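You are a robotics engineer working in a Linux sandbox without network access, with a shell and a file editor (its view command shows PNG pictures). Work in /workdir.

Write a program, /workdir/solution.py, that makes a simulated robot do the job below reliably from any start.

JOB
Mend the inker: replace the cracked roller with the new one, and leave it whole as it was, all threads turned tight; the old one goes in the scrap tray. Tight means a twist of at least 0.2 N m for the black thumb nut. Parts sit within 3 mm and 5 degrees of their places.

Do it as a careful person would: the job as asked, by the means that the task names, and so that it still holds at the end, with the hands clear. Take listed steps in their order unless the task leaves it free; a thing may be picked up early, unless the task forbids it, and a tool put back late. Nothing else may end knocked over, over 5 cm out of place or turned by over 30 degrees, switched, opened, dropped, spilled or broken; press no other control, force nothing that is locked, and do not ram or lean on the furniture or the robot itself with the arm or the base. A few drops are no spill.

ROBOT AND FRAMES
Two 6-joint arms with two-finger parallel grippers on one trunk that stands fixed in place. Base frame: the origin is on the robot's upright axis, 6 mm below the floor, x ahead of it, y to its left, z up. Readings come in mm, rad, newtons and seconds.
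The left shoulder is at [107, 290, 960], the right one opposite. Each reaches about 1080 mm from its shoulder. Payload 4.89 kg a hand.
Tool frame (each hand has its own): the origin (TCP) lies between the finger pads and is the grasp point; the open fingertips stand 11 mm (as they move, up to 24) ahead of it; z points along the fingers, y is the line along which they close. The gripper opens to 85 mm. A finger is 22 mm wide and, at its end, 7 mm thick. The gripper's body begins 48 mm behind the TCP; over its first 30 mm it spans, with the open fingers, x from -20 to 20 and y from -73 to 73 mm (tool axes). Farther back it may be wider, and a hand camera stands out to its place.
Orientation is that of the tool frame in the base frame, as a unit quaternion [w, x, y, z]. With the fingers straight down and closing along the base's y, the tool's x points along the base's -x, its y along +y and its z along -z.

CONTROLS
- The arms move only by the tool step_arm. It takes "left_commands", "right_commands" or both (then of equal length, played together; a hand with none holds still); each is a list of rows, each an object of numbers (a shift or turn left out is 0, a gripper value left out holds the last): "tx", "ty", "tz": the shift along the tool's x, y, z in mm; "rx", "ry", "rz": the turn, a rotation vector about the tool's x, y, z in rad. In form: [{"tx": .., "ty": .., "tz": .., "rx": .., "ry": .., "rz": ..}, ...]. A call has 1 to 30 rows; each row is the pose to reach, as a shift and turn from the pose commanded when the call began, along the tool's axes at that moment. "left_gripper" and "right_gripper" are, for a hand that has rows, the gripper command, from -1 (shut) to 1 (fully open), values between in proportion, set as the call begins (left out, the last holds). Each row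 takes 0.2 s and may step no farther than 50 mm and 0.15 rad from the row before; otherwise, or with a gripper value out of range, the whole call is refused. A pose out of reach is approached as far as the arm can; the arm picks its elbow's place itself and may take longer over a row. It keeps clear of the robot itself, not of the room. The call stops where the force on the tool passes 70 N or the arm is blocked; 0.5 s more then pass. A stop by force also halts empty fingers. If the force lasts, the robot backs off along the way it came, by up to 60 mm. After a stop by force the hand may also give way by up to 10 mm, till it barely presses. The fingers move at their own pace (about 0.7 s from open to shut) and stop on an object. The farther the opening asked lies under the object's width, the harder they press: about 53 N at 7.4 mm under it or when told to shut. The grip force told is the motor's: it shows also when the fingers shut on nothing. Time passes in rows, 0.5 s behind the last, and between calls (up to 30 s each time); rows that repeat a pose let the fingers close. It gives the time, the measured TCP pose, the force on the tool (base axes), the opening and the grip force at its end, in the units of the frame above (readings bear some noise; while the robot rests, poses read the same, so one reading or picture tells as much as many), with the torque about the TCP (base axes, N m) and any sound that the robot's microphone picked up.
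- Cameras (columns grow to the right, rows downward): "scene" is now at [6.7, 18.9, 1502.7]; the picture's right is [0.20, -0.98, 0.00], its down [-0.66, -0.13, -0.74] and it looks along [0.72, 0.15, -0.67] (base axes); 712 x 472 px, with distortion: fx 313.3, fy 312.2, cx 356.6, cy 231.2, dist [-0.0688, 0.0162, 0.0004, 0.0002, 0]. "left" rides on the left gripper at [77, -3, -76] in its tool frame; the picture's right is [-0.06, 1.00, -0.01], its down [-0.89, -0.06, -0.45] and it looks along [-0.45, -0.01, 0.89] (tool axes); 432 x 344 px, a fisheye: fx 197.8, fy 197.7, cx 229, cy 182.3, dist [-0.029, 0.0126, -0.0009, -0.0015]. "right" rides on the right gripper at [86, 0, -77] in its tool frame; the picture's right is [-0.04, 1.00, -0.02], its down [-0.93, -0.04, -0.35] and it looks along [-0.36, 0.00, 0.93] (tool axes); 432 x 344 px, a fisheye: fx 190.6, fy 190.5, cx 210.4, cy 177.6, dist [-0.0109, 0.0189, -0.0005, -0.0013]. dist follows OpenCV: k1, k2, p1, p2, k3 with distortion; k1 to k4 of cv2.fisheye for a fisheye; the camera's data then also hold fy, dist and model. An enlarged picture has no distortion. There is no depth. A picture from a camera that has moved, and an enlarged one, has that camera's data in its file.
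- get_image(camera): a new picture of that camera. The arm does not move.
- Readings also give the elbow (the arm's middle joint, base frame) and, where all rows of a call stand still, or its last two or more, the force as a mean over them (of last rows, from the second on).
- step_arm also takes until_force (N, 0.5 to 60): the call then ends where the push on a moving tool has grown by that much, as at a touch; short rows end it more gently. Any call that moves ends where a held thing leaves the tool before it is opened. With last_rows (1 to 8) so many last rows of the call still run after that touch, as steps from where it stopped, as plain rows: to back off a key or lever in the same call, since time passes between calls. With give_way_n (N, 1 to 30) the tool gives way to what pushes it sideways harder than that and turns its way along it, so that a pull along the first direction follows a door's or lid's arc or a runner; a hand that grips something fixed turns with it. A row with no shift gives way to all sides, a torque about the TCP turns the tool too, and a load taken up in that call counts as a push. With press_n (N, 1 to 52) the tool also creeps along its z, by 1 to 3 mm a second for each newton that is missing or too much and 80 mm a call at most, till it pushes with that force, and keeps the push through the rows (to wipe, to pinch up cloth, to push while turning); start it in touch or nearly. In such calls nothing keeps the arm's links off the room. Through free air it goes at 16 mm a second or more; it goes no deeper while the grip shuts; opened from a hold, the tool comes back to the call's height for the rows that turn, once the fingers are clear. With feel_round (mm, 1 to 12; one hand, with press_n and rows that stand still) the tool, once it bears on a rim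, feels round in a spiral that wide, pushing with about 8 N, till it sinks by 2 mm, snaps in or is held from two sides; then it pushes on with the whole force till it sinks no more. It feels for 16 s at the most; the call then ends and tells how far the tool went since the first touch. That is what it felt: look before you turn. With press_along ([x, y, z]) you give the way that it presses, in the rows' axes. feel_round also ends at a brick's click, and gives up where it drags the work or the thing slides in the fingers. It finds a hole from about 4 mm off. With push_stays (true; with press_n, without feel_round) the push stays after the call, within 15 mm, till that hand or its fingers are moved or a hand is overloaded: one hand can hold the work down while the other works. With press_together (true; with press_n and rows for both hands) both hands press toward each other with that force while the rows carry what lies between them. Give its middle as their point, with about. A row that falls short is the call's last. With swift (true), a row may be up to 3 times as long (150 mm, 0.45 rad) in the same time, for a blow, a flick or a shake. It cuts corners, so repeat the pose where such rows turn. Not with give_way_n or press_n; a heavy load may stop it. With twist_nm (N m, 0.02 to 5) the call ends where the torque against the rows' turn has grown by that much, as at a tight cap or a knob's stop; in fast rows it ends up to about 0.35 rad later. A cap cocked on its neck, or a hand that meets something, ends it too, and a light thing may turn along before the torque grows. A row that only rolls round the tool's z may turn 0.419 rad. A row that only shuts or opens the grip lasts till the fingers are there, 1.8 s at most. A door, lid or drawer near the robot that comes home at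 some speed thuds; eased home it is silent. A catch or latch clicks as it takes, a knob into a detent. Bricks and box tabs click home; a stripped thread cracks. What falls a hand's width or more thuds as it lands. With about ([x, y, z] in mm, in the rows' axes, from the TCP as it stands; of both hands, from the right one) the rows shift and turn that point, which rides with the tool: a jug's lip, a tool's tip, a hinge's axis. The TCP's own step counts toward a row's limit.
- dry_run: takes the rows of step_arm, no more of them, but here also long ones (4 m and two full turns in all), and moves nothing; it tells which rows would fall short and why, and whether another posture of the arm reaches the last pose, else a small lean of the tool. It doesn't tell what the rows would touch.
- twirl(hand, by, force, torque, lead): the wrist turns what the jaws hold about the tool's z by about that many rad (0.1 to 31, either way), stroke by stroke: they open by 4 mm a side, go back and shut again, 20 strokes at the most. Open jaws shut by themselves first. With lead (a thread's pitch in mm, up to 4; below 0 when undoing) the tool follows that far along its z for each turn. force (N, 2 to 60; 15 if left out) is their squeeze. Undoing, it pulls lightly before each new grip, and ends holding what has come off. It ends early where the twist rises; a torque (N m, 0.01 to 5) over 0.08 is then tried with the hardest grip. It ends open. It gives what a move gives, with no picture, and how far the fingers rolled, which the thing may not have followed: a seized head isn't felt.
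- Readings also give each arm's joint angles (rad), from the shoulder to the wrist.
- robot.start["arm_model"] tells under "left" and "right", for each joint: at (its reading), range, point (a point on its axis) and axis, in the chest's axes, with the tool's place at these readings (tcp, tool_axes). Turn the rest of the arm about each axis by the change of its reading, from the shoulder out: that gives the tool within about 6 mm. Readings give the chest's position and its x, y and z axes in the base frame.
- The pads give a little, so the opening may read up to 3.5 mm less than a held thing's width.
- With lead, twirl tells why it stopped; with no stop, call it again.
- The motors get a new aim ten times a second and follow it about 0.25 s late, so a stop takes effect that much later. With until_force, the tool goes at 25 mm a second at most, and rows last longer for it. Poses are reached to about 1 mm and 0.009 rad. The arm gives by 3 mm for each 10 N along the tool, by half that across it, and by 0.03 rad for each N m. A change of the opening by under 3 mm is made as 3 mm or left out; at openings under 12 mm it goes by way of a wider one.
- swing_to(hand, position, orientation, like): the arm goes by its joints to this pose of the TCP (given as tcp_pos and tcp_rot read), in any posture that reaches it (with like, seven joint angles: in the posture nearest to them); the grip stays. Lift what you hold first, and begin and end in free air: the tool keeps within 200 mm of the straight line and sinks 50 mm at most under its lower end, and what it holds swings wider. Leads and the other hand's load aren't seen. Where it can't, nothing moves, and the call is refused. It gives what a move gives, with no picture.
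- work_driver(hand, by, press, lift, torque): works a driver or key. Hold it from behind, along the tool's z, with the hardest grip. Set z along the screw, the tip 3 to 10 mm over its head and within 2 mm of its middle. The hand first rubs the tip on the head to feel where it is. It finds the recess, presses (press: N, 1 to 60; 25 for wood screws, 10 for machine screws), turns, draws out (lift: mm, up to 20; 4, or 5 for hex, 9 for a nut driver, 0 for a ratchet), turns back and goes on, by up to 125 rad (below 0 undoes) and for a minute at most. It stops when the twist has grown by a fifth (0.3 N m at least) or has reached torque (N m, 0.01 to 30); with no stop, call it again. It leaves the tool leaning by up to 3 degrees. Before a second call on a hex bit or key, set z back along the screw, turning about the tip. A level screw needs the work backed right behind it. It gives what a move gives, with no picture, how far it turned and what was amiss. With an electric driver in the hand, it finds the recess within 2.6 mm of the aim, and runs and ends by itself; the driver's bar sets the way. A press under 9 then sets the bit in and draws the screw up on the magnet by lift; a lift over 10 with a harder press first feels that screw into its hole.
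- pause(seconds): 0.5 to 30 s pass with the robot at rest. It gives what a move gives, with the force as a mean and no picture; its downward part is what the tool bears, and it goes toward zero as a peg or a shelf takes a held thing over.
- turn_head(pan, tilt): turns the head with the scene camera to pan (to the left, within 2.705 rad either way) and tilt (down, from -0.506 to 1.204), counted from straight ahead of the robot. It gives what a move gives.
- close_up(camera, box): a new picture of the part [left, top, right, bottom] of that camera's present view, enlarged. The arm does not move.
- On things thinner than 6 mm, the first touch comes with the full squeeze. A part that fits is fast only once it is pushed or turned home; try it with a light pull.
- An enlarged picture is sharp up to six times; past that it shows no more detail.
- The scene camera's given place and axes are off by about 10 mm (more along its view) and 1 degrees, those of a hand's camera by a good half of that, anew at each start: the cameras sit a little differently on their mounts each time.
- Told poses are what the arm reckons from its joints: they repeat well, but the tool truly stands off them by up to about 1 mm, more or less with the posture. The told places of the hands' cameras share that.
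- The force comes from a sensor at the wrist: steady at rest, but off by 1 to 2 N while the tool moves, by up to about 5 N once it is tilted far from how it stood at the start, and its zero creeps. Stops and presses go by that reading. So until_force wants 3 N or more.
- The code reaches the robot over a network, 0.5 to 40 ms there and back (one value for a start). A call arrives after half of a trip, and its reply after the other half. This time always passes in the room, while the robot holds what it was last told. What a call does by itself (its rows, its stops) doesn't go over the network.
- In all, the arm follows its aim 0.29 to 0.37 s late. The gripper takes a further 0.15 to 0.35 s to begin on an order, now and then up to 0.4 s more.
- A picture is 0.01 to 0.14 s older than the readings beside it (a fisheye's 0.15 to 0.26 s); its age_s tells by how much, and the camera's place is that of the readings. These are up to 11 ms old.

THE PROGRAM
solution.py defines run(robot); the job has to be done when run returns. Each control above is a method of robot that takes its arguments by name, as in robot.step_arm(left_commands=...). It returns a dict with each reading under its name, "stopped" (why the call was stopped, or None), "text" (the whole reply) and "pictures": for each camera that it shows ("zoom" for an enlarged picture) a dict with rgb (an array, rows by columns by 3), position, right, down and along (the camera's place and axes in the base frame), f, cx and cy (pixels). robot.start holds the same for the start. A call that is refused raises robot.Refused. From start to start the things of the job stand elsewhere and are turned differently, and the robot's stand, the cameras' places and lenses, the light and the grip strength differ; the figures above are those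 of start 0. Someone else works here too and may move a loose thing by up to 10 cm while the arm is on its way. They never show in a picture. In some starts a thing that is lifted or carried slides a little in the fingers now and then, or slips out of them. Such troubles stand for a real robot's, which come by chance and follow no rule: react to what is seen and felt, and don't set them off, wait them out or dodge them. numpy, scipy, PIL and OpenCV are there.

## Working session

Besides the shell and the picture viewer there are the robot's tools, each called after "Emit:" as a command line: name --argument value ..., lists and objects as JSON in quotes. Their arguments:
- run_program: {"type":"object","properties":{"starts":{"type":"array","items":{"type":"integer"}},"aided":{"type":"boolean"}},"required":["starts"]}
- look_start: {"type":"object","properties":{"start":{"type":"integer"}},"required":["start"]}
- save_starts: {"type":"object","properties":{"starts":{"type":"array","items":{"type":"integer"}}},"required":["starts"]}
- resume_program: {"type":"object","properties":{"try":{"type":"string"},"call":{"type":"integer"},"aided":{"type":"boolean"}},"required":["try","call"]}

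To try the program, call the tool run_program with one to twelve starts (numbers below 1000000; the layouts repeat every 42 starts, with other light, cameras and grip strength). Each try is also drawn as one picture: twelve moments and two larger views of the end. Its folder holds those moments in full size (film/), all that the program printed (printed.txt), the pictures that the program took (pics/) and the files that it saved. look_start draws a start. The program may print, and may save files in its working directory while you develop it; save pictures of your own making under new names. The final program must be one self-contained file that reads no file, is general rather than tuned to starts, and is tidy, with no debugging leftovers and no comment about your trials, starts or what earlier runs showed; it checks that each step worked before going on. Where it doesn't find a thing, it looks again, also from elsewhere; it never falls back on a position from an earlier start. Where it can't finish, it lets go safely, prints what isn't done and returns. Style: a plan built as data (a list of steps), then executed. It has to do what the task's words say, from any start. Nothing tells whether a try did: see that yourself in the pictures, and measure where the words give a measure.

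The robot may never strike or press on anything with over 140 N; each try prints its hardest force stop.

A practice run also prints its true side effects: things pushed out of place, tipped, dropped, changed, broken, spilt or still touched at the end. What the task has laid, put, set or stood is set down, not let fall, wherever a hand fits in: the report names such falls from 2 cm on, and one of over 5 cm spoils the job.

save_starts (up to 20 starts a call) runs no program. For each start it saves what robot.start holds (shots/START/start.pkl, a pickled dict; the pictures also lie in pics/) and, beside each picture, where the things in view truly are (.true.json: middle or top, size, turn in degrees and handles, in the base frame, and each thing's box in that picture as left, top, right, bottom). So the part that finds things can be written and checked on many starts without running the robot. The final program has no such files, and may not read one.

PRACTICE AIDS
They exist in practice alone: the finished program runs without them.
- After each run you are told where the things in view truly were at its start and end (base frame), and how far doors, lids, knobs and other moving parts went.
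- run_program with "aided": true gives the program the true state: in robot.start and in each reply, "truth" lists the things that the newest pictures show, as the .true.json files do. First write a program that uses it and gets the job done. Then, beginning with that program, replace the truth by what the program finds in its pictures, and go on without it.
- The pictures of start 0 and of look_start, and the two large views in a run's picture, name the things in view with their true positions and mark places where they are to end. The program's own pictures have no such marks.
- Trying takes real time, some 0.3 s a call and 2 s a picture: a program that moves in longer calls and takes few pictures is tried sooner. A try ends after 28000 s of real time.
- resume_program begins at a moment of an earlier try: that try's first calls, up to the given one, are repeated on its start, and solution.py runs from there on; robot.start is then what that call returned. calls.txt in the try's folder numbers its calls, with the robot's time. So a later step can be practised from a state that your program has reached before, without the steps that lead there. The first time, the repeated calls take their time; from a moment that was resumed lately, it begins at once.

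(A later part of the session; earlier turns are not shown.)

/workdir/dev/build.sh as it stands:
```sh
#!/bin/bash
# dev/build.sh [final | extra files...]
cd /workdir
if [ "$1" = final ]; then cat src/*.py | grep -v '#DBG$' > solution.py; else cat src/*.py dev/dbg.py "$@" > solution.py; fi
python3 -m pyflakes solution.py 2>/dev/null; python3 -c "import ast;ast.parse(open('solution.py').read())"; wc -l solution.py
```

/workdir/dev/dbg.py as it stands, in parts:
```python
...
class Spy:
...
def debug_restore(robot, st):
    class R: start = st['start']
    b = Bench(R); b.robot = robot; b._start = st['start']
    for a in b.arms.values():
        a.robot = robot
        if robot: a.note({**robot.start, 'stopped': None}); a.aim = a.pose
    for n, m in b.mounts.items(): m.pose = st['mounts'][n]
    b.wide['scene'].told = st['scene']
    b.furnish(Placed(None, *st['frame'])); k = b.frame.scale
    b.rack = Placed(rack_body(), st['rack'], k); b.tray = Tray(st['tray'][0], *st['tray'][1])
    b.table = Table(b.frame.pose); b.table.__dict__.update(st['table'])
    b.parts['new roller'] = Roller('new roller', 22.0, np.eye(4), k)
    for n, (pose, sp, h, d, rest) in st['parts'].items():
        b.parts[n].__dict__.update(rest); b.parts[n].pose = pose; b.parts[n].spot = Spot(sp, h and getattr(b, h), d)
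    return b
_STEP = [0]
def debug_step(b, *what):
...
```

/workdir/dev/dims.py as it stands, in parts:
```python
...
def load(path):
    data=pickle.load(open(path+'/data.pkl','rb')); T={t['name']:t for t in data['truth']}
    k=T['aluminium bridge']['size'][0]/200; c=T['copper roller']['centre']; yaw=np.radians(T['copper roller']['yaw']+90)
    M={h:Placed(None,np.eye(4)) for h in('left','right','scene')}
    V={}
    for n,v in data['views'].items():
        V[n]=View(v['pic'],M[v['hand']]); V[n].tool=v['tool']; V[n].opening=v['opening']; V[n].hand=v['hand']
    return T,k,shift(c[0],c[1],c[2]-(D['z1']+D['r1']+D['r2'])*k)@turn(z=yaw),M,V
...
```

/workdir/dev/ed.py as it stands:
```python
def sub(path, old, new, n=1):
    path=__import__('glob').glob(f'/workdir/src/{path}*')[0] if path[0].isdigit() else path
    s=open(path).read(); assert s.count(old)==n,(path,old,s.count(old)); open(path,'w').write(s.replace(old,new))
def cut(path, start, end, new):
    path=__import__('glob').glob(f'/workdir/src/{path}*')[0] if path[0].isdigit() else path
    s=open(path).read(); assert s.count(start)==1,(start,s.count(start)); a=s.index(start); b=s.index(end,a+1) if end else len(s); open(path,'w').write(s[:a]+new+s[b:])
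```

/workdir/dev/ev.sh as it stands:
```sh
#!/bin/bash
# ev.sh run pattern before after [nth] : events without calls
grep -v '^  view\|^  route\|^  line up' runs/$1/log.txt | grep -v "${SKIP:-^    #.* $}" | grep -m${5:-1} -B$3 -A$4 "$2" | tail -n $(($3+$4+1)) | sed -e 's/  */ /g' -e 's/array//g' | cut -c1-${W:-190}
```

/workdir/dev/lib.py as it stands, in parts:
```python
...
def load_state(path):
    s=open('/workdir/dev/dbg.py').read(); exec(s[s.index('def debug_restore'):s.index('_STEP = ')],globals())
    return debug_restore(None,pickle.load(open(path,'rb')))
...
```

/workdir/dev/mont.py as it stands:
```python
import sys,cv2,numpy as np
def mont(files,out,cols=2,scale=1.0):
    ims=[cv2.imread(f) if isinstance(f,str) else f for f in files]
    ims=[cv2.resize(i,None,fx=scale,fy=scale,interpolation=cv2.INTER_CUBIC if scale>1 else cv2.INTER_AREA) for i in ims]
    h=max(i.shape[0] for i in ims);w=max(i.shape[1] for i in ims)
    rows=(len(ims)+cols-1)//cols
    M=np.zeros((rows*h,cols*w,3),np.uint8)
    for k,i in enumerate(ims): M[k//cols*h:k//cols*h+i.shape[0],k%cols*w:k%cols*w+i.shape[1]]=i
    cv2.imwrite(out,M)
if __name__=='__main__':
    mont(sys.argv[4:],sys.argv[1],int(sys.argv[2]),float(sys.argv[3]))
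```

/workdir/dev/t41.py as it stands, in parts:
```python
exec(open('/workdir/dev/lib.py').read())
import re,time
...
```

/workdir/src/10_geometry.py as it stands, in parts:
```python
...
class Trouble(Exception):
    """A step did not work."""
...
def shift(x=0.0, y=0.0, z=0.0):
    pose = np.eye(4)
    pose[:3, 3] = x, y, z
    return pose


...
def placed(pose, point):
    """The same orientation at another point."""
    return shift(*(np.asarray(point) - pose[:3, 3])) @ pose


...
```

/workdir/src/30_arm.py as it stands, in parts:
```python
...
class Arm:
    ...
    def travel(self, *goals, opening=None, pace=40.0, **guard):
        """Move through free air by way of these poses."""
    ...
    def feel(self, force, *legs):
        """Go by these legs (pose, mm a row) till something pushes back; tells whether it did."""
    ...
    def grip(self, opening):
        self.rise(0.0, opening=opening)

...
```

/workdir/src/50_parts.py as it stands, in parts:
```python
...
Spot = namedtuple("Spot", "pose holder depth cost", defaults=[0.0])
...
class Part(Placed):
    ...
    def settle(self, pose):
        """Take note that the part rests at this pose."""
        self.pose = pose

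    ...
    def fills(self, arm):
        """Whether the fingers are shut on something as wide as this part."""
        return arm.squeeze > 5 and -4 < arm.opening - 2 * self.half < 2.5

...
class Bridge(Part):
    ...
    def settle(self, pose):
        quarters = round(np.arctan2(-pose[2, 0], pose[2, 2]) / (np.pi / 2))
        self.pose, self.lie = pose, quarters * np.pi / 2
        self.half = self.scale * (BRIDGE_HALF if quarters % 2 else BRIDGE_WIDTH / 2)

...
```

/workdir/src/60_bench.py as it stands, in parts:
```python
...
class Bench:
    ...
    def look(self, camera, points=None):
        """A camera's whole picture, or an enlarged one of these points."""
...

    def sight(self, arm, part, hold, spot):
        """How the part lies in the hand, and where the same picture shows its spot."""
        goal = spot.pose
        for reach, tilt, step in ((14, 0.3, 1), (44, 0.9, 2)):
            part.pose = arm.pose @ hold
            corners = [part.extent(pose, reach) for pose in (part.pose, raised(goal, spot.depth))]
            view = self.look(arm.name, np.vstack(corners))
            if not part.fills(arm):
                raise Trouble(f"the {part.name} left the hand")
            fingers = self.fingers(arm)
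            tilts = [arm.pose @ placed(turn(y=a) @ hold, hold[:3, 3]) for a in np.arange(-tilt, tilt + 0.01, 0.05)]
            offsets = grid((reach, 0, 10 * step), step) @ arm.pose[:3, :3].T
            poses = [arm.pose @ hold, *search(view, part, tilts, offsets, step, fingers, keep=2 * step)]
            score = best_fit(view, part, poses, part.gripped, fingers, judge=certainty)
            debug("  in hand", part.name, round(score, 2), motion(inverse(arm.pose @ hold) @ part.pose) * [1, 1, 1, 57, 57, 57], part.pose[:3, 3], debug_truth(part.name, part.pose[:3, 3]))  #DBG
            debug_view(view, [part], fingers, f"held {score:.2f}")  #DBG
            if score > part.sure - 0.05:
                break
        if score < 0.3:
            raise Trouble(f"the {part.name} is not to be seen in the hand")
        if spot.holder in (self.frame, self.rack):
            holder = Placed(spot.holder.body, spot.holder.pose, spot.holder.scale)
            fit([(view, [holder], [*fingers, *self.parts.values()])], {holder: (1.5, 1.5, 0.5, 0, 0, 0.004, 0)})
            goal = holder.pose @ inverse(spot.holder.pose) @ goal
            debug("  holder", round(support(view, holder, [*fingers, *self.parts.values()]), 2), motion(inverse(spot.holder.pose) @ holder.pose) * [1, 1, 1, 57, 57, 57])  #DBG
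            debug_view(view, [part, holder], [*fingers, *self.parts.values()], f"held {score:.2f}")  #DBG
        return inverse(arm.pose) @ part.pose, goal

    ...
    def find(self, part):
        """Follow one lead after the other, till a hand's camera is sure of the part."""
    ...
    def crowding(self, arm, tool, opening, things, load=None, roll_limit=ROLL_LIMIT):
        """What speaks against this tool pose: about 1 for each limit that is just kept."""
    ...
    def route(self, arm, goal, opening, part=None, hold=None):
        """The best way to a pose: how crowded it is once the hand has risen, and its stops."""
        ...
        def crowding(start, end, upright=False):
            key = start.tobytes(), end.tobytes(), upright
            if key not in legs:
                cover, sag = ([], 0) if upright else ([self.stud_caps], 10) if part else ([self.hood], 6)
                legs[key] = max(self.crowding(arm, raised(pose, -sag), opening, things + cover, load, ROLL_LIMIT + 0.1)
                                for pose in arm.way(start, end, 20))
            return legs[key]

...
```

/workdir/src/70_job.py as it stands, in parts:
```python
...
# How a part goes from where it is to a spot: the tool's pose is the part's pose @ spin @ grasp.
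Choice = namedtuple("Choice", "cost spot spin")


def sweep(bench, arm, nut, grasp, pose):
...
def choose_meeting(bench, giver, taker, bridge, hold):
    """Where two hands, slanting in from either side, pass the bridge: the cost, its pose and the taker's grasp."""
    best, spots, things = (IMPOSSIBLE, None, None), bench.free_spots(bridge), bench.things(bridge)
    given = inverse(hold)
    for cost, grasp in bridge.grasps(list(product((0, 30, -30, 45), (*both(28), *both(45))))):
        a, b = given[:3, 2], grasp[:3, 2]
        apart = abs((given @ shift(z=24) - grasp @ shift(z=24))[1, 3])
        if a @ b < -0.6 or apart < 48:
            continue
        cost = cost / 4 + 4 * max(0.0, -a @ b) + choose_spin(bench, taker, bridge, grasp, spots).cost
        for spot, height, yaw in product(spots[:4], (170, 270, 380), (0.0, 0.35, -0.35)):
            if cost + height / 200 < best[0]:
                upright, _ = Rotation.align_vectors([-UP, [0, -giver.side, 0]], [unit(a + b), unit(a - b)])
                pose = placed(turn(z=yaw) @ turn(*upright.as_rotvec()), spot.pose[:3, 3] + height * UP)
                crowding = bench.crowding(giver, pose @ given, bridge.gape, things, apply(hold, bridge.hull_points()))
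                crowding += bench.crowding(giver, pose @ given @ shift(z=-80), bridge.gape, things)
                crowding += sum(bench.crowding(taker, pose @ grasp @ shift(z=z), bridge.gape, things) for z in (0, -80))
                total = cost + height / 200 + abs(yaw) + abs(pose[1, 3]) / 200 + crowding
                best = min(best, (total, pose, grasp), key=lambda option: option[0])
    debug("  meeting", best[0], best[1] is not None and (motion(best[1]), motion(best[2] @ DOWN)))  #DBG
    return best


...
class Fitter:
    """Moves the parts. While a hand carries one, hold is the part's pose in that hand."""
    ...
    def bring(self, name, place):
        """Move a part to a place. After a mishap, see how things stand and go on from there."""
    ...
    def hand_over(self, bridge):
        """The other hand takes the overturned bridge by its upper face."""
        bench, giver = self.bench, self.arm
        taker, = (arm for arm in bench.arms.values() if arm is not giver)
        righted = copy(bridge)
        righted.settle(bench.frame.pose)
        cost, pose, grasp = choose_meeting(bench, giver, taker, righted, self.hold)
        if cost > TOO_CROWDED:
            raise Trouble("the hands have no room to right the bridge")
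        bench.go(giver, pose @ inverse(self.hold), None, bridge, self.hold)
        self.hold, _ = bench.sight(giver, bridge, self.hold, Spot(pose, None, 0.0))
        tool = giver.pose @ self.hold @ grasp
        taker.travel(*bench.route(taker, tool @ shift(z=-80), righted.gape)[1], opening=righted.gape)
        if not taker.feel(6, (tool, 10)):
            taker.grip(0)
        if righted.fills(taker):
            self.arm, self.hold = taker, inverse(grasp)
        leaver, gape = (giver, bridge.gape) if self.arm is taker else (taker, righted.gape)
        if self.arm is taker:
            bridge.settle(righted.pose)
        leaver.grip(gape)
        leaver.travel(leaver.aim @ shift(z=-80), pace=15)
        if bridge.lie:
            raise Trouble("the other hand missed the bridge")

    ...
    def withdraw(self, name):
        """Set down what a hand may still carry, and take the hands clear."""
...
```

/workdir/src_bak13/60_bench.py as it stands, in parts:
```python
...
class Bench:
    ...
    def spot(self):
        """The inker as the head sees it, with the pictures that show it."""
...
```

```bash
cd /workdir && for s in 235 188 189 190 191 192 193; do echo == $s; grep -h '^DROP\|^  found\|^MISHAP\|confirm bridge' runs/038_start$s/log.txt | grep -v 'TEST DROP\|other hand' | sed -e 's/  */ /g' -e 's/\([0-9]\)\.[0-9]*\([] ]\)/\1\2/3g' | cut -c1-135 | head -16; done
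```

```text
== 235
 confirm bridge 0.93 [-0.76 0 -0 0 -0 0] [809 -16 916] truth [810.0, -17.0, 912] yaw 14 tilt 0
 confirm bridge 0.9 [ 1.1 -1 -0 0 -0 -0] [636 -59 755 ] truth [637.0, -59.0, 752] yaw 13 tilt 0
DROP cracked roller [-55.99 -0.08 72]
MISHAP 296 the cracked roller is not to be found
 found cracked roller 0.55 [767.13 -60 792] [-23 -22 84 ] 0 0 truth [766.0, -61.0, 793] yaw 86 tilt 57
DROP copper roller [-62.2 22.09 93]
 found copper roller 0.73 [738.77 -14 803] [-35 -38 90] 0 0 truth [738.0, -14.0, 804] yaw 97 tilt 47
DROP cream roller [-49.25 18.98 142]
 found cream roller 0.7 [749.72 -13 817] [ 55 -40 -73 ] 0 0 truth [749.0, -13.0, 816] yaw 92 tilt 64
 confirm bridge 0.91 [ 0.23 0 -0 0 -0 0] [637 -59 755 ] truth [637.0, -59.0, 752] yaw 13 tilt 0
 confirm bridge 0.93 [-0.27 0 -0 0 -0 -0] [810 -16 916] truth [810.0, -17.0, 912] yaw 14 tilt 0
== 188
 confirm bridge 0.86 [-0.11 0 0 -0 -0 0] [792 49 917 ] truth [793.0, 50.0, 912] yaw -1 tilt 0
 confirm bridge 0.93 [0.4 0 0 0 0 0] [612 38 763] truth [613.0, 38.0, 759] yaw -1 tilt 0
MISHAP 199 the right arm stopped in row 26 (right hand): the held thing left the tool; the commanded pose is now the measured one
 found copper roller 0.74 [695.22 49 765] [ 0 -0 -0] 0 0 truth [695.0, 49.0, 767] yaw -1 tilt 23
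DROP cracked roller [-46.65 -5.15 66]
 found cracked roller 0.58 [744.36 44 799] [ 24 -23 -92] 0 0 truth [744.0, 44.0, 800] yaw 84 tilt 45
MISHAP 268 the left arm stopped in row 22 (left hand): the held thing left the tool; the commanded pose is now the measured one
 found cracked roller 0.6 [602.93 92 789] [ 14 -15 -85 ] 0 0 truth [603.0, 92.0, 790] yaw -87 tilt 107
 found bridge 0.64 [623.72 40 761] [ -0 -64 -1] -1 0 truth [628.0, 40.0, 760] yaw -2 tilt 67
DROP new roller [-55.06 16.15 68]
 found new roller 0.68 [736.81 18 796] [-23 -16 73] 0 0 truth [736.0, 18.0, 797] yaw 75 tilt 103
DROP cream roller [-54.5 21.57 126]
 found cream roller 0.78 [695.18 34 768] [-6 -3 54] 0 0 truth [696.0, 34.0, 769] yaw 54 tilt 82
 found bridge 0.64 [617.53 41 760] [ -1 -90 -1] -1 0 truth [622.0, 41.0, 761] yaw -2 tilt 90
 confirm bridge 0.71 [ 0.15 -0 0 0 -0 -0] [617 41 760] truth [622.0, 41.0, 761] yaw -2 tilt 90
== 189
 confirm bridge 0.94 [ 0.25 0 0 -0 -0 0] [809 -3 921] truth [809.0, -4.0, 917] yaw 3 tilt 0
 confirm bridge 0.93 [-0.26 -1 -0 -0 -0 0] [629 -13 761] truth [629.0, -13.0, 758] yaw 3 tilt 0
DROP cracked roller [-58.41 -0.77 60]
 found cracked roller 0.68 [738.85 14 793] [ 20 -15 -59 ] 0 0 truth [738.0, 15.0, 793] yaw -60 tilt 56
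DROP new roller [-49.42 23.18 65]
 found new roller 0.65 [753.85 15 795] [ 23 -13 -59] 0 0 truth [751.0, 16.0, 797] yaw -60 tilt 40
DROP copper roller [-58.94 18.12 91]
 found copper roller 0.75 [710.72 15 772 ] [ 6 -4 -60] 0 0 truth [710.0, 15.0, 773] yaw -61 tilt 99
 found bridge 0.72 [621.35 -16 761] [-0 -0 1] 0 0 truth [620.0, -16.0, 758] yaw 2 tilt 0
 confirm bridge 0.92 [-1.17 0 -0 -0 -0 -0] [620 -16 761] truth [620.0, -16.0, 758] yaw 2 tilt 0
 confirm bridge 0.96 [ 0.11 -0 0 -0 -0 -0] [809 -2 921] truth [809.0, -3.0, 917] yaw 3 tilt 0
== 190
 confirm bridge 0.92 [ 0.17 -0 0 -0 0 0] [773 235 897] truth [774.0, 236.0, 893] yaw 14 tilt 0
 confirm bridge 0.93 [ 0.11 -0 -0 -0 -0 0 ] [599 192 747] truth [599.0, 193.0, 743] yaw 14 tilt 0
DROP cracked roller [-54.57 0.64 64]
 found cracked roller 0.54 [672.88 177 754] [-0 -0 59] 0 0 truth [673.0, 178.0, 755] yaw 59 tilt 129
 found bridge 0.84 [595.96 192 748] [ 0 -0 13] 0 0 truth [596.0, 192.0, 743] yaw 14 tilt 0
DROP copper roller [-56.35 23.91 84]
 found copper roller 0.68 [671.17 228 757] [-4 -5 96] 0 0 truth [672.0, 228.0, 757] yaw 97 tilt 40
 found bridge 0.86 [589.6 191 748 ] [-0 -0 16] 0 0 truth [590.0, 191.0, 743] yaw 17 tilt 0
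DROP cream roller [-47.53 8.83 114]
 found cream roller 0.77 [657.63 232 750] [ 2 -0 -40] 0 0 truth [658.0, 233.0, 750] yaw -41 tilt 67
 found bridge 0.84 [589.04 190 748] [-0 -0 16 ] 0 0 truth [590.0, 191.0, 743] yaw 17 tilt 0
 confirm bridge 0.91 [ 0.25 -0 -0 -0 -0 -0] [589 190 747] truth [589.0, 191.0, 743] yaw 17 tilt 0
 confirm bridge 0.9 [ 0.04 -0 0 -0 -0 -0] [773 235 897 ] truth [774.0, 235.0, 893] yaw 14 tilt 0
== 191
 confirm bridge 0.91 [-0.28 -0 0 -0 0 -0] [799 132 919] truth [799.0, 131.0, 915] yaw 7 tilt 0
 confirm bridge 0.92 [-0.52 1 0 -0 0 -0] [618 126 753] truth [618.0, 126.0, 750] yaw 7 tilt 0
DROP cracked roller [-66.41 16.21 70]
 found cracked roller 0.49 [741.16 134 787] [-22 -22 86] 0 0 truth [740.0, 134.0, 791] yaw 88 tilt 42
DROP copper roller [-44.33 -0.81 108]
 found copper roller 0.68 [686.22 117 763] [-4 -4 87] 0 0 truth [687.0, 116.0, 765] yaw 87 tilt 41
 found bridge 0.79 [566.29 124 754] [ 0 0 -0] 0 0 truth [567.0, 123.0, 750] yaw -1 tilt 0
DROP cream roller [-52.84 -18.71 125]
 found cream roller 0.78 [595.25 107 753 ] [-0 0 -6 ] 0 0 truth [596.0, 107.0, 754] yaw -6 tilt 147
 found bridge 0.84 [564.47 124 754] [ 0 -0 -2] 0 0 truth [564.0, 124.0, 750] yaw -3 tilt 0
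 confirm bridge 0.32 [-1.87 0 -0 0 -0 -2] [562 124 754] truth [564.0, 123.0, 752] yaw -5 tilt 90
MISHAP 411 the bridge is not where it was
 found bridge 0.7 [569.45 123 750] [ 3 90 -3] 1 0 truth [564.0, 123.0, 752] yaw -5 tilt 90
 confirm bridge 0.71 [ 0.66 0 -0 0 0 0] [569 123 750 ] truth [564.0, 123.0, 752] yaw -5 tilt 90
 confirm bridge 0.94 [ 0.36 1 0 -0 0 0] [619 127 753] truth [619.0, 126.0, 750] yaw 7 tilt 0
 found bridge 0.81 [619.12 127 754] [-0 -0 7 ] 0 0 truth [619.0, 126.0, 750] yaw 7 tilt 0
== 192
 confirm bridge 0.91 [0.08 0 0 0 0 0] [794 -22 917] truth [794.0, -23.0, 913] yaw 5 tilt 0
 confirm bridge 0.89 [ 3.26 1 -0 0 -0 0] [616 -21 755 ] truth [617.0, -22.0, 751] yaw 5 tilt 0
DROP cracked roller [-54.41 -14.95 60]
 found cracked roller 0.69 [726.3 7 789] [ 23 -16 -72] 0 0 truth [726.0, 8.0, 790] yaw -74 tilt 110
DROP copper roller [-55.17 10.32 92]
 found copper roller 0.69 [ 627.81 -101 759] [-0 -0 43] 0 0 truth [629.0, -101.0, 759] yaw 44 tilt 96
 found bridge 0.86 [551.01 -29 756] [ 0 -0 8] 0 0 truth [551.0, -29.0, 751] yaw 9 tilt 0
DROP cream roller [-56. -23.88 120 ]
 found cream roller 0.71 [ 572.63 -108 755] [ 0 -0 29] 0 0 truth [572.0, -108.0, 755] yaw 30 tilt 96
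 found right nut 0.72 [ 629.83 -186 747] [ 0 0 105] 0 0 truth [630.0, -187.0, 749] yaw -11 tilt 0
 confirm bridge 0.32 [-16.9 -9 -0 -0 0 -3] [535 -41 756 ] truth [556.0, -49.0, 11] yaw 83 tilt 0
MISHAP 496 the bridge is not where it was
MISHAP 561 the bridge is not to be found
MISHAP 638 the bridge is not to be found
MISHAP 696 the bridge is not to be found
MISHAP 756 the bridge is not to be found
== 193
 confirm bridge 0.8 [-0.54 0 0 0 -0 0] [809 -16 917] truth [810.0, -17.0, 912] yaw 14 tilt 0
 confirm bridge 0.87 [2.01 1 0 0 0 0] [636 -56 756] truth [637.0, -57.0, 752] yaw 14 tilt 0
DROP cracked roller [-61.41 3.43 63]
 found cracked roller 0.52 [753.96 -30 790] [-22 -21 86] 0 0 truth [754.0, -31.0, 792] yaw 88 tilt 34
DROP new roller [-50.82 17.44 63]
 found new roller 0.72 [746.21 -56 788] [-18 -15 78] 0 0 truth [747.0, -57.0, 788] yaw 80 tilt 147
DROP copper roller [-47.31 17.8 106]
 found copper roller 0.61 [667.49 -34 760] [ 0 0 73] 0 0 truth [667.0, -35.0, 760] yaw 73 tilt 68
 confirm bridge 0.0 [-15. -5 0 0 -0 0] [623 -65 756] truth [443.0, -77.0, 12] yaw 220 tilt 180
MISHAP 453 the bridge is not where it was
MISHAP 522 the bridge is not to be found
MISHAP 589 the bridge is not to be found
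MISHAP 650 the bridge is not to be found
 found bridge 0.54 [1180.03 -292 763 ] [-0 0 90] 0 0 truth [443.0, -77.0, 12] yaw 220 tilt 180
MISHAP 717 no hand has room to move the bridge
MISHAP 784 the bridge is not to be found
```

```bash
cd /workdir && SKIP=zzz W=250 dev/ev.sh 038_start188 "other hand missed" 14 12
```

```text
 #606 1812.2 l 24 {} [ 517.5 600.4 1228.4] err [-2.5 0.4 -1.6] 0.008 F [ 0.4 -0.2 1.6] M [ 0.02 0.02 -0.02] w 44.0 0.1 
 #607 1818.6 r 29 {'gripper': -0.39} [615.8 14.4 902.5] err [-0.74 1.12 -0.24] 0.007 F [ 0.6 1.3 -0.8] M [-0.22 0.06 0. ] w 25.5 0.0 
 #608 1822.8 r 4 {'until_force': 8, 'gripper': -0.39} [615.8 14.5 818.8] err [-0.74 1.22 -0.46] 0.007 F [ 0.2 0.7 -0.4] M [-0.13 0. 0.01] w 25.5 0.1 
 confirm bridge 0.71 [ 0.15 -0.16 0.01 0.05 -0.36 -0.02] [617.51 41.12 760.22] truth [622.0, 41.0, 761.0] yaw -2.0 tilt 90
 #611 1826.9 r 9 {'until_force': 6} [616. 13.9 776.3] err [-0.95 1.63 -0.35] 0.007 F [ 0.5 1.5 -0.5] M [-0.24 0.04 0.01] w 25.5 0.1 
 #612 1828.6 r 1 {'gripper': -1.0} [616.1 13.9 776.4] err [-0.85 1.63 -0.25] 0.007 F [ 0.5 1.3 -0.3] M [-0.2 0.03 -0.01] w 10.0 70.4 
 #613 1830.9 r 6 {'until_force': 25} [616. 14.6 808.4] err [-0.44 1.78 -0.2 ] 0.002 F [ 0.8 0.7 -1.6] M [-0.16 0.09 0. ] w 10.0 71.0 
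 meeting 1.85265654694671 (([611.08, -37.51, 932.85, -0.61, -0.61, -1.48]), ([ 0. , 28. , 13.99, 0. , -0. , 1.57]))
 #614 1838.7 r 29 {} [582.3 -48. 944.4] err [-0.78 1.03 0.03] 0.009 F [ 1. 1.7 -3.6] M [0.03 0.18 0.07] w 10.0 70.9 
 in hand bridge 0.71 [ 7.83 1.81 0.32 0.48 -0.36 -8.49] [612.09 -41.49 938.66] truth [609.0, -40.0, 930.0] yaw -89.0 tilt 44
 #617 1846.3 l 27 {'gripper': -0.07} [ 637.8 22.6 1007.5] err [-0.72 0.25 -0.77] 0.005 F [-1. -0.9 1.5] M [ 0.19 -0.15 0.1 ] w 40.0 0.1 
 #618 1850.2 l 9 {'until_force': 6} [639.9 -27. 958. ] err [ 0.43 0.42 -0.51] 0.003 F [-1.3 -0.9 0. ] M [ 0.05 -0.19 0.11] w 40.0 0.0 stopped in row 9 (left hand): TOUCH; the commanded pose now lies on the row's line, as far along as the tool got 
 #619 1851.0 l 1 {'gripper': -0.07} [639.9 -26.8 958. ] err [ 0.43 0.62 -0.51] 0.005 F [-0.9 -0.6 0.1] M [ 0.02 -0.15 0.07] w 40.0 0.0 
 #620 1853.3 l 8 {} [ 637.6 29.2 1014.6] err [-0.79 0.05 -0.47] 0.003 F [-1.6 -0.9 0.6] M [ 0.14 -0.23 0.15] w 40.0 0.0 
MISHAP 620 the other hand missed the bridge
 meeting 1.877823404971278 (([611.08, -37.51, 932.85, -0.58, -0.67, -1.62]), ([ 0. , 28. , 13.99, 0. , -0. , 1.57]))
 #622 1861.5 l 27 {} [ 517.6 600.4 1228.4] err [-2.4 0.4 -1.6] 0.006 F [0.4 0.5 1.7] M [-0.1 0.02 -0.02] w 40.0 0.1 
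 #623 1862.6 r 2 {} [580.3 -44.3 937.3] err [-0.97 -0.72 -1.45] 0.004 F [ 0.9 1.6 -3.1] M [-0.02 0.15 0.05] w 10.0 70.7 
 in hand bridge 0.75 [ 2.44 0.25 0.41 0.26 -0.24 -1.38] [609.98 -39.6 933.47] truth [607.0, -37.0, 922.0] yaw -90.0 tilt 45
 #626 1869.6 l 24 {'gripper': -0.07} [ 637. 24.1 1002.1] err [-0.21 0.03 -0.82] 0.007 F [-1. -0.3 0.6] M [ 0.05 -0.14 0.1 ] w 40.0 0.1 
 #627 1873.5 l 9 {'until_force': 6} [637.2 -25.9 952.7] err [-0.29 0.53 -0.41] 0.006 F [-1.1 -0.2 0.5] M [ 0.07 -0.16 0.1 ] w 40.0 0.3 stopped in row 9 (left hand): TOUCH; the commanded pose now lies on the row's line, as far along as the tool got 
 #628 1874.4 l 1 {'gripper': -0.07} [637.2 -25.8 952.8] err [-0.29 0.63 -0.31] 0.007 F [-1.1 -0.6 0.5] M [ 0.08 -0.16 0.1 ] w 40.0 0.0 
 #629 1876.6 l 8 {} [ 636.8 31.1 1009. ] err [-0.38 0.58 -0.29] 0.007 F [-0.9 -1.2 0. ] M [ 0.07 -0.15 0.05] w 40.0 0.0 
MISHAP 629 the other hand missed the bridge
 meeting 1.8971846127660073 (([611.08, -37.51, 932.85, -0.58, -0.69, -1.64]), ([ 0. , 28. , 13.99, 0. , -0. , 1.57]))
 #631 1884.9 l 27 {} [ 518.2 601.1 1228.4] err [-1.8 1.1 -1.6] 0.007 F [-0.7 0.2 1.3] M [-0.03 -0.11 -0.02] w 40.0 0.1 
 #632 1886.0 r 2 {} [580.3 -44.2 933.7] err [-1.08 -2.13 -3.09] 0.01 F [ 0.7 1.4 -2.9] M [0. 0.16 0.05] w 10.0 70.5 
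```

```bash
cd /workdir && grep -B1 "in hand bridge" runs/038_start188/log.txt | tail -24 | grep -v '^--' | sed 's/  */ /g' | paste - - | cut -c1-150; echo; grep -h -A3 "^  meeting" runs/0{26,27,31,32,37}*/log.txt runs/038_start191/log.txt | grep "in hand" | sed 's/  */ /g' | cut -c1-150; v=$(grep -B1 "in hand bridge" runs/038_start188/log.txt | grep view | awk '{printf "runs/038_start188/o%03d.jpg ", $2}' | cut -d' ' -f2-4); python3 dev/mont.py /tmp/m.png 3 0.5 $v
```

```text
 view 123 right	 in hand bridge 0.76 [ 0.26 -0.18 0.23 0.03 -0.09 -0.07] [610.99 -37.67 932.79] truth [608.0, -35.0, 921.0] yaw 270.0 tilt 45
 view 124 right	 in hand bridge 0.77 [ 0.03 -0.33 -0.09 0.11 -0.07 0.01] [611.18 -39.19 931.93] truth [609.0, -36.0, 920.0] yaw 270.0 tilt 45
 view 125 right	 in hand bridge 0.76 [ 0.36 0.32 -0.21 -0.01 -0.06 -0.12] [612.42 -38.09 933.29] truth [610.0, -35.0, 922.0] yaw 270.0 tilt 45
 view 126 right	 in hand bridge 0.77 [-0.96 0.17 0.22 -0.03 -0.06 0.1 ] [612.96 -39.15 930.62] truth [610.0, -37.0, 920.0] yaw 269.0 tilt 45
 view 127 right	 in hand bridge 0.78 [ 1.53 -0.26 0.01 0.04 -0.03 -0.25] [610.32 -37.78 934.21] truth [608.0, -34.0, 922.0] yaw 270.0 tilt 45
 view 128 right	 in hand bridge 0.75 [-0.24 0.23 -0.18 -0.03 -0.05 -0.03] [611.78 -38.61 930.84] truth [609.0, -35.0, 919.0] yaw 269.0 tilt 45
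 view 129 right	 in hand bridge 0.76 [-0.37 -0.19 0.26 -0.07 -0.06 0.31] [611.86 -39.34 929.41] truth [609.0, -36.0, 918.0] yaw 269.0 tilt 45
 view 130 right	 in hand bridge 0.76 [ 1.08 0.23 -0.18 0.13 0.03 -0.42] [611.49 -38.97 933.9 ] truth [609.0, -35.0, 922.0] yaw 270.0 tilt 45
grep: runs/031*/log.txt: No such file or directory
grep: runs/032*/log.txt: No such file or directory
```

View /tmp/m.png

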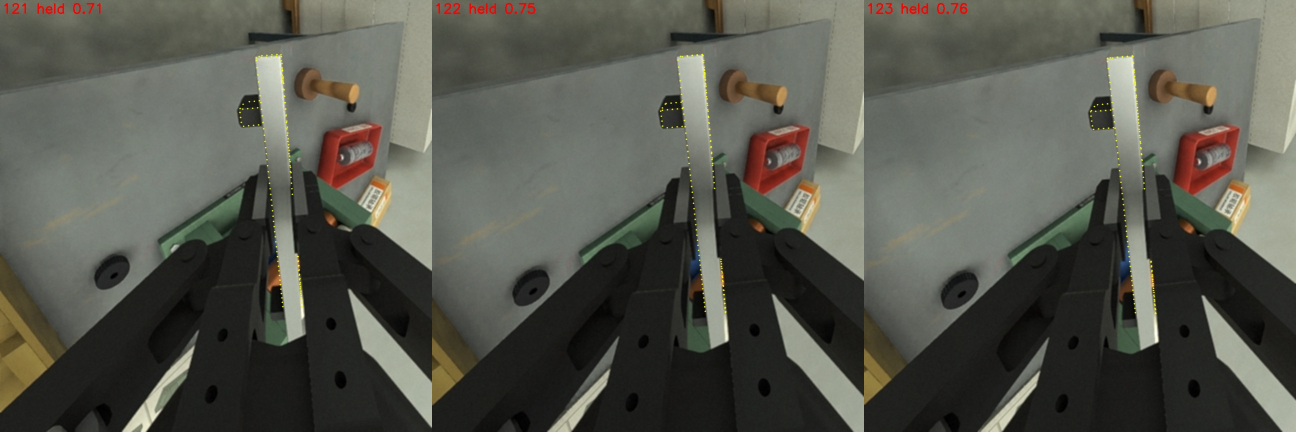

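```bash
cd /workdir && cat > /tmp/e.py <<'EOF'
import sys; sys.path.insert(0,'/workdir/dev')
from ed import *
sub('60','''    def sight(self, arm, part, hold, spot):
        """How the part lies in the hand, and where the same picture shows its spot."""
        goal = spot.pose
''','''    def sight(self, arm, part, hold, spot, onlooker=None):
        """How the part lies in the hand, and where the same picture shows its spot. The other hand may take it."""
        goal, hands = spot.pose, [arm, onlooker] if onlooker else [arm]
''')
sub('60','''"""How the part lies in the hand, and where the same picture shows its spot. The other hand may take it."""''',
 '''"""How the part lies in the hand and where its spot is, by one picture from that hand or from the other."""''')
sub('60','''            view = self.look(arm.name, np.vstack(corners))
            if not part.fills(arm):
                raise Trouble(f"the {part.name} left the hand")
            fingers = self.fingers(arm)
''','''            view = self.look(hands[-1].name, np.vstack(corners))
            if not part.fills(arm):
                raise Trouble(f"the {part.name} left the hand")
            fingers = [piece for hand in hands for piece in self.fingers(hand)]
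''')
sub('70','''        self.hold, _ = bench.sight(giver, bridge, self.hold, Spot(pose, None, 0.0))
        tool = giver.pose @ self.hold @ grasp
        taker.travel(*bench.route(taker, tool @ shift(z=-80), righted.gape)[1], opening=righted.gape)
        if not taker.feel(6, (tool, 10)):
''','''        taker.travel(*bench.route(taker, pose @ grasp @ shift(z=-80), TAKER_GAPE)[1], opening=TAKER_GAPE)
        self.hold, _ = bench.sight(giver, bridge, self.hold, Spot(pose, None, 0.0), taker)
        tool = giver.pose @ self.hold @ grasp
        if not taker.feel(6, (tool @ shift(z=-45), 10), (tool, 10)):
''')
sub('70','else (taker, righted.gape)','else (taker, TAKER_GAPE)')
sub('70','bench.crowding(taker, pose @ grasp @ shift(z=z), bridge.gape, things)','bench.crowding(taker, pose @ grasp @ shift(z=z), TAKER_GAPE, things)')
sub('70','''Choice = namedtuple("Choice", "cost spot spin")
''','''Choice = namedtuple("Choice", "cost spot spin")
TAKER_GAPE = 52.0  # how wide a hand opens to take the bridge from the other
''')
EOF
python3 /tmp/e.py && cat > dev/x_resume.py <<'EOF'


def run(robot):
    import json
    path, name, place, lost = json.load(open('/workdir/dev/resume.json'))
    robot = Spy(robot)
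    b = debug_restore(robot, _pickle.load(open(path, 'rb')))
    f = Fitter(b)
    b.lookouts = []
    try:
        f.bring(name, place)
    except Trouble as t:
        print('TROUBLE', t)
    f.withdraw(None)
EOF
dev/build.sh dev/x_resume.py; grep -h "^STEP 9" runs/038_start188/log.txt runs/038_start191/log.txt; grep -n "^MISHAP\|^STEP [23]" runs/037_start184/log.txt | head -4; echo '["/workdir/runs/038_start188/s09.pkl","bridge","inker",0]' > dev/resume.json; sync
```

```text
2243 solution.py
STEP 9 bridge inker calls 605 wall 1878 cpu 476
STEP 9 bridge inker calls 407 wall 1040 cpu 122
168:STEP 2 bridge aside calls 152 wall 351 cpu 20
187:MISHAP 165 TEST DROP of bridge
353:MISHAP 242 the bridge is not where it was
404:STEP 3 cream roller aside calls 271 wall 975 cpu 199
```

Emit:
resume_program --try "038_start188" --call 605 --aided true

```text
start 188: the program ran to its end; ended at 2125 s after 96 calls; force stops 0; side effects: none; picture: runs/039_start188/film.png
truly, at the start (base frame, mm): cream rider roller middle [793.0, 50.0, 893.0], turned -91.0 degrees; copper roller middle [793.0, 50.0, 862.0], turned -91.0 degrees; new roller middle [779.0, -250.0, 785.0], turned -91.0 degrees; aluminium bridge middle [793.0, 50.0, 912.0], turned -91.0 degrees; black thumb nut middle [794.0, 139.0, 930.0], turned -91.0 degrees; black thumb nut middle [791.0, -39.0, 930.0], turned -91.0 degrees; cracked roller middle [793.0, 50.0, 823.0], turned -91.0 degrees; scrap tray inside top [842.0, 358.0, 753.0], turned -108.0 degrees; leather ink dabber middle [621.0, 202.0, 799.0], turned 124.0 degrees
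truly, at the end (base frame, mm): cream rider roller middle [793.0, 49.0, 893.0], turned -91.0 degrees; copper roller middle [792.0, 50.0, 862.0], turned -91.0 degrees; new roller middle [793.0, 50.0, 822.0], turned -91.0 degrees; aluminium bridge middle [793.0, 50.0, 912.0], turned -91.0 degrees; black thumb nut middle [723.0, 366.0, 756.0], turned -152.0 degrees; black thumb nut middle [732.0, -116.0, 756.0], turned 133.0 degrees; cracked roller middle [841.0, 361.0, 775.0], turned -108.0 degrees; scrap tray inside top [843.0, 358.0, 753.0], turned -108.0 degrees
Mishap: the fingers missed the bridge.
```

```bash
cd /workdir && r=$(ls -t runs | head -1); echo $r; grep -v '^  view\|^  route\|^  line' runs/$r/log.txt | sed -e 's/  */ /g' -e 's/array//g' | cut -c1-170 | sed -n 8,34p
```

```text
039_start188
 #7 1828.3 r 1 {'gripper': -1.0} [616.9 12.7 775.5] err [ 0.39 -0.39 -1.12] 0.002 F [-0.4 0.5 -0.5] M [-0.12 -0.1 0.02] w 10.0 70.2 
MISHAP 7 the fingers missed the bridge
 #9 1830.8 r 1 {'gripper': -0.07} [616.8 12.7 775.6] err [ 0.29 -0.39 -1.02] 0.002 F [-0.6 0.8 -0.5] M [-0.15 -0.1 0. ] w 39.5 0.0 
 #10 1832.7 r 6 {} [616. 12.4 825.8] err [-0.37 -0.66 -0.82] 0.002 F [ 0.3 0.9 -1.2] M [-0.16 0.01 0. ] w 39.5 0.1 
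 #11 1834.4 r 4 {} [616. 12.6 890.9] err [-0.37 -0.46 -0.93] 0.002 F [ 0.3 0.6 -0.8] M [-0.11 0.02 -0.01] w 39.5 0.1 
 #12 1840.4 r 27 {'until_force': 8} [625. -8.2 891.1] err [-0.28 0.02 -0.73] 0.004 F [ 0.3 0.9 -0.7] M [-0.14 0.03 0.01] w 39.5 0.0 
 #13 1841.9 r 1 {'gripper': 1.0} [625.1 -8.3 891.2] err [-0.18 -0.08 -0.63] 0.004 F [ 0.1 0.8 -0.6] M [-0.14 0. 0.01] w 84.8 0.1 
 examine False [617.53 41.18 751.88] 0.74 [617.79 40.83 761.35] [ -0.14 -89.83 -2.51]
 #16 1855.0 r 2 {'gripper': 1.0} [625.3 -8.4 896.6] err [ 0.02 -0.18 -0.75] 0.004 F [ 0.3 1.4 -0.8] M [-0.23 0.02 -0.01] w 84.8 0.0 
 #17 1860.9 r 26 {'until_force': 8, 'gripper': 1.0} [611.3 9. 896.6] err [-0.29 -0.59 -0.75] 0.003 F [ 1.5 1.4 -1.3] M [-0.08 0.17 0.05] w 84.8 0.0 
 weigh -1.57 0.69 249 0.0 [618.08 41.25 760.54] [-1. 0.03 -0.02]
 weigh 0.0 0.27 72 2.8 [624.34 43.33 760.15] [ 0. -0. 1.]
 weigh 1.57 0.36 152 1.2 [622.9 41.24 761.87] [ 0.9 -0.03 0.44]
 weigh -1.57 0.3 149 1.4 [622.1 41.04 760.79] [-0.9 0.02 0.44]
 weigh 1.57 0.5 208 0.9 [617.96 41.22 760.51] [ 1. -0.03 0. ]
 weigh -1.57 0.66 243 0.8 [617.99 41.28 760.42] [-1. 0.03 -0. ]
 weigh 3.14 0.27 80 1.1 [624.01 41.64 751.81] [-0. 0. -1.]
 weigh 0.0 0.25 65 1.7 [623.54 42.96 761.18] [ 0. -0. 1.]
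 weigh 1.57 0.36 152 1.4 [622.89 41.14 762.03] [ 0.9 -0.03 0.44]
 weigh -1.57 0.29 141 1.5 [622.28 48.51 760.5 ] [-0.9 0.03 0.44]
 weigh 1.57 0.5 208 1.0 [617.96 41.15 760.58] [ 1. -0.03 0. ]
 weigh -1.57 0.67 244 0.9 [617.98 41.28 760.46] [-1. 0.03 -0. ]
 weigh 3.14 0.22 69 0.7 [624.28 49.66 752.1 ] [-0. 0. -1.]
 examine True [617.53 41.18 751.88] 0.0 [617.98 41.28 760.46] [ -1.24 -90.25 -1.33]
 #20 1877.0 r 30 {} [ 523.5 -577. 1229.7] err [ 0.05 0.02 -0.3 ] 0.007 F [ 0.1 0.7 -0.7] M [-0.12 0. 0.01] w 84.8 0.2 
 #21 1878.1 r 2 {} [ 519.6 -599.9 1229.6] err [-0.4 0.1 -0.4] 0.004 F [-0.3 0.6 -0.6] M [-0.12 -0.06 0. ] w 84.8 0.1 
 #22 1882.9 l 21 {} [730.7 414.8 892.2] err [-1.22 -0.69 0.37] 0.003 F [ 0.5 -0.3 1.2] M [ 0.03 0.06 -0.01] w 44.0 0.1 
```

```bash
cd /workdir && SKIP=zzz W=200 dev/ev.sh 039_start188 "meeting" 0 9; cat > /tmp/e.py <<'EOF'
import sys; sys.path.insert(0,'/workdir/dev')
from ed import *
sub('/workdir/dev/dbg.py',"""h and getattr(b, h), d)
""","""h and getattr(b, h), d)
    b.parts['bridge'].settle(b.parts['bridge'].pose)
""")
sub('/workdir/dev/x_resume.py',"""    try:
""","""    try:
        if lost:
            b.parts[name].pose = placed(b.parts[name].pose, np.array(lost, float)); b.arms['left'].grip(60); b.arms['right'].grip(60); b.find(b.parts[name])
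""")
EOF
python3 /tmp/e.py; dev/build.sh dev/x_resume.py; echo '["/workdir/runs/037_start184/m165.pkl","bridge","aside",[655,55,745]]' > dev/resume.json; sync
```

```text
 meeting 1.8546972424118984 (([611.08, -37.51, 932.85, -0.61, -0.61, -1.48]), ([ 0. , 28. , 13.99, 0. , -0. , 1.57]))
 #46 1984.1 r 29 {} [582.8 -49.1 943.3] err [-0.28 -0.07 -1.07] 0.002 F [ 1. 2.1 -3.3] M [-0.04 0.18 0.08] w 9.5 70.9 
 #47 1990.6 l 28 {'gripper': 0.22} [638.7 28. 999.8] err [-0.38 -0.95 0.49] 0.003 F [-0.7 -0.7 0.4] M [ 0.08 -0.11 0.06] w 52.5 0.0 
 in hand bridge 0.83 [ 0.26 -0.38 -0.01 -0.02 -0.01 0.11] [610.42 -37.74 931.98] truth [611.0, -42.0, 929.0] yaw 270.0 tilt 45
 #50 1995.9 l 9 {'until_force': 6} [638.3 -28.8 942.8] err [-0.12 -0.97 0.95] 0.006 F [-0.5 -1.4 -0.1] M [ 0.1 -0.09 0.03] w 52.5 0.1 
 #51 1997.5 l 1 {'gripper': -1.0} [638.4 -28.4 942.3] err [-0.02 -0.57 0.45] 0.004 F [-1.3 -0.3 0.9] M [ 0.15 -0.16 0.17] w 23.5 70.7 
 #52 1998.8 r 1 {'gripper': -0.39} [583. -49.6 943.5] err [-0.08 -0.57 -0.87] 0.0 F [ 0.7 2.3 -2.3] M [-0.01 0.11 0.05] w 25.5 0.0 
 #53 2001.1 r 8 {} [ 582.8 -106. 1000.2] err [-0.28 -0.4 -0.74] 0.002 F [ 1. 1.9 -2.2] M [0.01 0.14 0.06] w 25.5 0.1 
 #54 2007.6 r 25 {} [ 520.4 -600. 1229.5] err [ 0.4 0. -0.5] 0.003 F [ 0.1 0.4 -1.3] M [-0.1 -0.01 0. ] w 25.5 0.1 
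 #55 2012.3 l 20 {} [612.2 65. 901.6] err [-0.44 -0.48 0.26] 0.004 F [ 0.4 -0.3 1.7] M [0.06 0.05 0.02] w 23.5 70.4 
2246 solution.py
```

Emit:
resume_program --try "037_start184" --call 165 --aided true

```text
start 184: the program ran to its end; ended at 597 s after 77 calls; force stops 0; side effects: none; picture: runs/040_start184/film.png
truly, at the start (base frame, mm): cream rider roller middle [786.0, 34.0, 870.0], turned -88.0 degrees; copper roller middle [786.0, 34.0, 840.0], turned -88.0 degrees; new roller middle [782.0, -267.0, 766.0], turned -88.0 degrees; aluminium bridge middle [786.0, 34.0, 888.0], turned -88.0 degrees; black thumb nut middle [783.0, 119.0, 905.0], turned -88.0 degrees; black thumb nut middle [789.0, -51.0, 905.0], turned -88.0 degrees; cracked roller middle [786.0, 34.0, 802.0], turned -88.0 degrees; scrap tray inside top [820.0, 354.0, 736.0], turned -76.0 degrees
truly, at the end (base frame, mm): cream rider roller middle [785.0, 34.0, 870.0], turned -88.0 degrees; copper roller middle [787.0, 34.0, 840.0], turned -88.0 degrees; new roller middle [782.0, -267.0, 766.0], turned -88.0 degrees; aluminium bridge middle [606.0, 26.0, 741.0], turned 92.0 degrees; black thumb nut middle [719.0, 211.0, 739.0], turned -103.0 degrees; black thumb nut middle [732.0, -134.0, 739.0], turned -153.0 degrees; cracked roller middle [786.0, 34.0, 802.0], turned -88.0 degrees; scrap tray inside top [820.0, 354.0, 736.0], turned -76.0 degrees
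```

```bash
cd /workdir && r=$(ls -t runs | head -1); SKIP=zzz W=200 dev/ev.sh $r "meeting" 0 9; echo '["/workdir/runs/038_start191/s09.pkl","bridge","inker",0]' > dev/resume.json; sync
```

```text
 meeting 4.490972130854364 (([606.21, 27.55, 915.17, -1.57, -0. , 0. ]), ([ 0. , -37.42, 16.32, 0.41, 0.41, -1.53]))
 #32 479.2 r 7 {} [665.5 63.7 850.7] err [-1.87 0.2 -0.11] 0.002 F [-0.7 0. -1.7] M [ 0.11 -0.1 0.01] w 22.9 71.6 
 #33 484.4 r 21 {'until_force': 8} [605. 5. 900.7] err [-1.21 0.35 0.31] 0.007 F [-1.1 -1.2 -0.7] M [ 0.02 -0.12 -0.07] w 22.9 71.7 
 #34 490.2 l 25 {'gripper': 0.22} [606.5 113. 992.1] err [ 0.29 -0.15 -0.49] 0.002 F [ 1.4 -3.8 7.7] M [ 1.22 0.1 -0.16] w 52.1 0.0 
 in hand bridge 0.77 [ 0.23 2.82 -3.81 -5.61 0.01 0.06] [605.33 24.11 912.63] truth [605.0, 17.0, 915.0] yaw -6.0 tilt 94
 #37 495.6 l 9 {'until_force': 6} [605.5 44.2 948.5] err [-0.14 0.12 0.27] 0.005 F [ 1.5 -4.7 8.3] M [ 1.36 0.06 -0.16] w 52.1 0.2 
 #38 497.2 l 1 {'gripper': -1.0} [605.7 44.4 948.6] err [0.06 0.32 0.37] 0.005 F [ 2.2 -4.5 8. ] M [ 1.13 0.07 -0.1 ] w 22.5 71.2 
 #39 498.5 r 1 {'gripper': -0.09} [605. 4.8 900.5] err [-1.21 0.15 0.11] 0.005 F [-1. -1.4 0.6] M [ 0.01 -0.1 -0.05] w 38.4 0.0 
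 #40 500.8 r 8 {} [605.2 -64.2 940.2] err [-1.01 0.43 -0.19] 0.005 F [-1.4 -1.1 0.8] M [-0.02 -0.14 -0.1 ] w 38.4 0.1 
 #41 508.2 r 28 {} [ 520.2 -600.4 1229.6] err [ 0.2 -0.4 -0.4] 0.007 F [-0.2 0.4 0.2] M [-0.03 -0.02 0. ] w 38.4 0.1 
```

Emit:
resume_program --try "038_start191" --call 407 --aided true

```text
start 191: the program ran to its end; ended at 1200 s after 73 calls; force stops 0; side effects: none; picture: runs/041_start191/film.png
truly, at the start (base frame, mm): cream rider roller middle [799.0, 131.0, 895.0], turned -83.0 degrees; copper roller middle [799.0, 131.0, 861.0], turned -83.0 degrees; new roller middle [823.0, -168.0, 777.0], turned -83.0 degrees; aluminium bridge middle [799.0, 131.0, 915.0], turned -83.0 degrees; black thumb nut middle [788.0, 227.0, 934.0], turned -83.0 degrees; black thumb nut middle [810.0, 36.0, 934.0], turned -83.0 degrees; cracked roller middle [799.0, 131.0, 818.0], turned -83.0 degrees; scrap tray inside top [823.0, 425.0, 743.0], turned -100.0 degrees
truly, at the end (base frame, mm): cream rider roller middle [800.0, 131.0, 894.0], turned -83.0 degrees; copper roller middle [798.0, 132.0, 860.0], turned -83.0 degrees; new roller middle [800.0, 132.0, 818.0], turned -83.0 degrees; aluminium bridge middle [799.0, 131.0, 915.0], turned -83.0 degrees; black thumb nut middle [699.0, 347.0, 747.0], turned 168.0 degrees; black thumb nut middle [637.0, -38.0, 747.0], turned -147.0 degrees; cracked roller middle [820.0, 425.0, 766.0], turned -100.0 degrees; scrap tray inside top [823.0, 425.0, 743.0], turned -100.0 degrees
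Mishap: the bridge is not where it was.
```

```bash
cd /workdir && r=$(ls -t runs | head -1); SKIP=zzz W=200 dev/ev.sh $r "meeting" 0 9
```

```text
 meeting 1.8223436173797727 (([618.87, 125.41, 923.32, -0.61, 0.61, 1.48]), ([ 0. , -28. , 13.89, -0. , -0. , -1.57]))
 #25 1074.3 r 30 {} [590.1 113.6 935.1] err [-0.77 -0.28 0.26] 0.002 F [ 1. 1.5 -0.8] M [-0.21 0.2 0.11] w 10.3 94.9 
 #26 1079.8 l 23 {'gripper': 0.22} [647.5 192. 989.7] err [ 0.63 0.21 -0.01] 0.006 F [-0.8 1.4 -0.1] M [-0.18 -0.06 0.1 ] w 52.4 0.0 
 in hand bridge 0.84 [-0.58 -1.47 0.05 0.02 -0.04 0.28] [619.58 124.68 923.98] truth [620.0, 120.0, 920.0] yaw 90.0 tilt 45
 #29 1085.0 l 9 {'until_force': 6} [647.5 135.1 933.6] err [-0.11 0.56 -0.07] 0.005 F [-0.2 1.6 0.5] M [-0.14 0.01 0.05] w 52.4 0.2 
 #30 1086.6 l 1 {'gripper': -1.0} [647.6 135.3 933.8] err [-0.01 0.76 0.13] 0.003 F [-0.2 1.4 0.2] M [-0.26 -0.03 0.43] w 25.5 95.1 
 #31 1088.2 r 1 {'gripper': -0.37} [590.1 113.9 934.7] err [-0.77 0.02 -0.14] 0.004 F [1.5 1.1 1. ] M [-0.17 0.19 0.15] w 26.5 0.0 
 #32 1090.5 r 8 {} [590.7 57.2 991.5] err [-0.17 -0.11 0.09] 0.006 F [1.3 2. 1. ] M [-0.27 0.17 0.13] w 26.5 0.0 
 #33 1098.2 r 30 {} [ 531.9 -485. 1230. ] err [-0.54 -0.35 -0. ] 0.005 F [ 0.9 1.1 -0.2] M [-0.13 0.16 -0.01] w 26.5 0.2 
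 #34 1100.2 r 7 {} [ 520.4 -600.5 1230. ] err [ 0.4 -0.5 0. ] 0.002 F [0.1 0.6 1. ] M [-0.08 0.03 -0.01] w 26.5 0.0 
```

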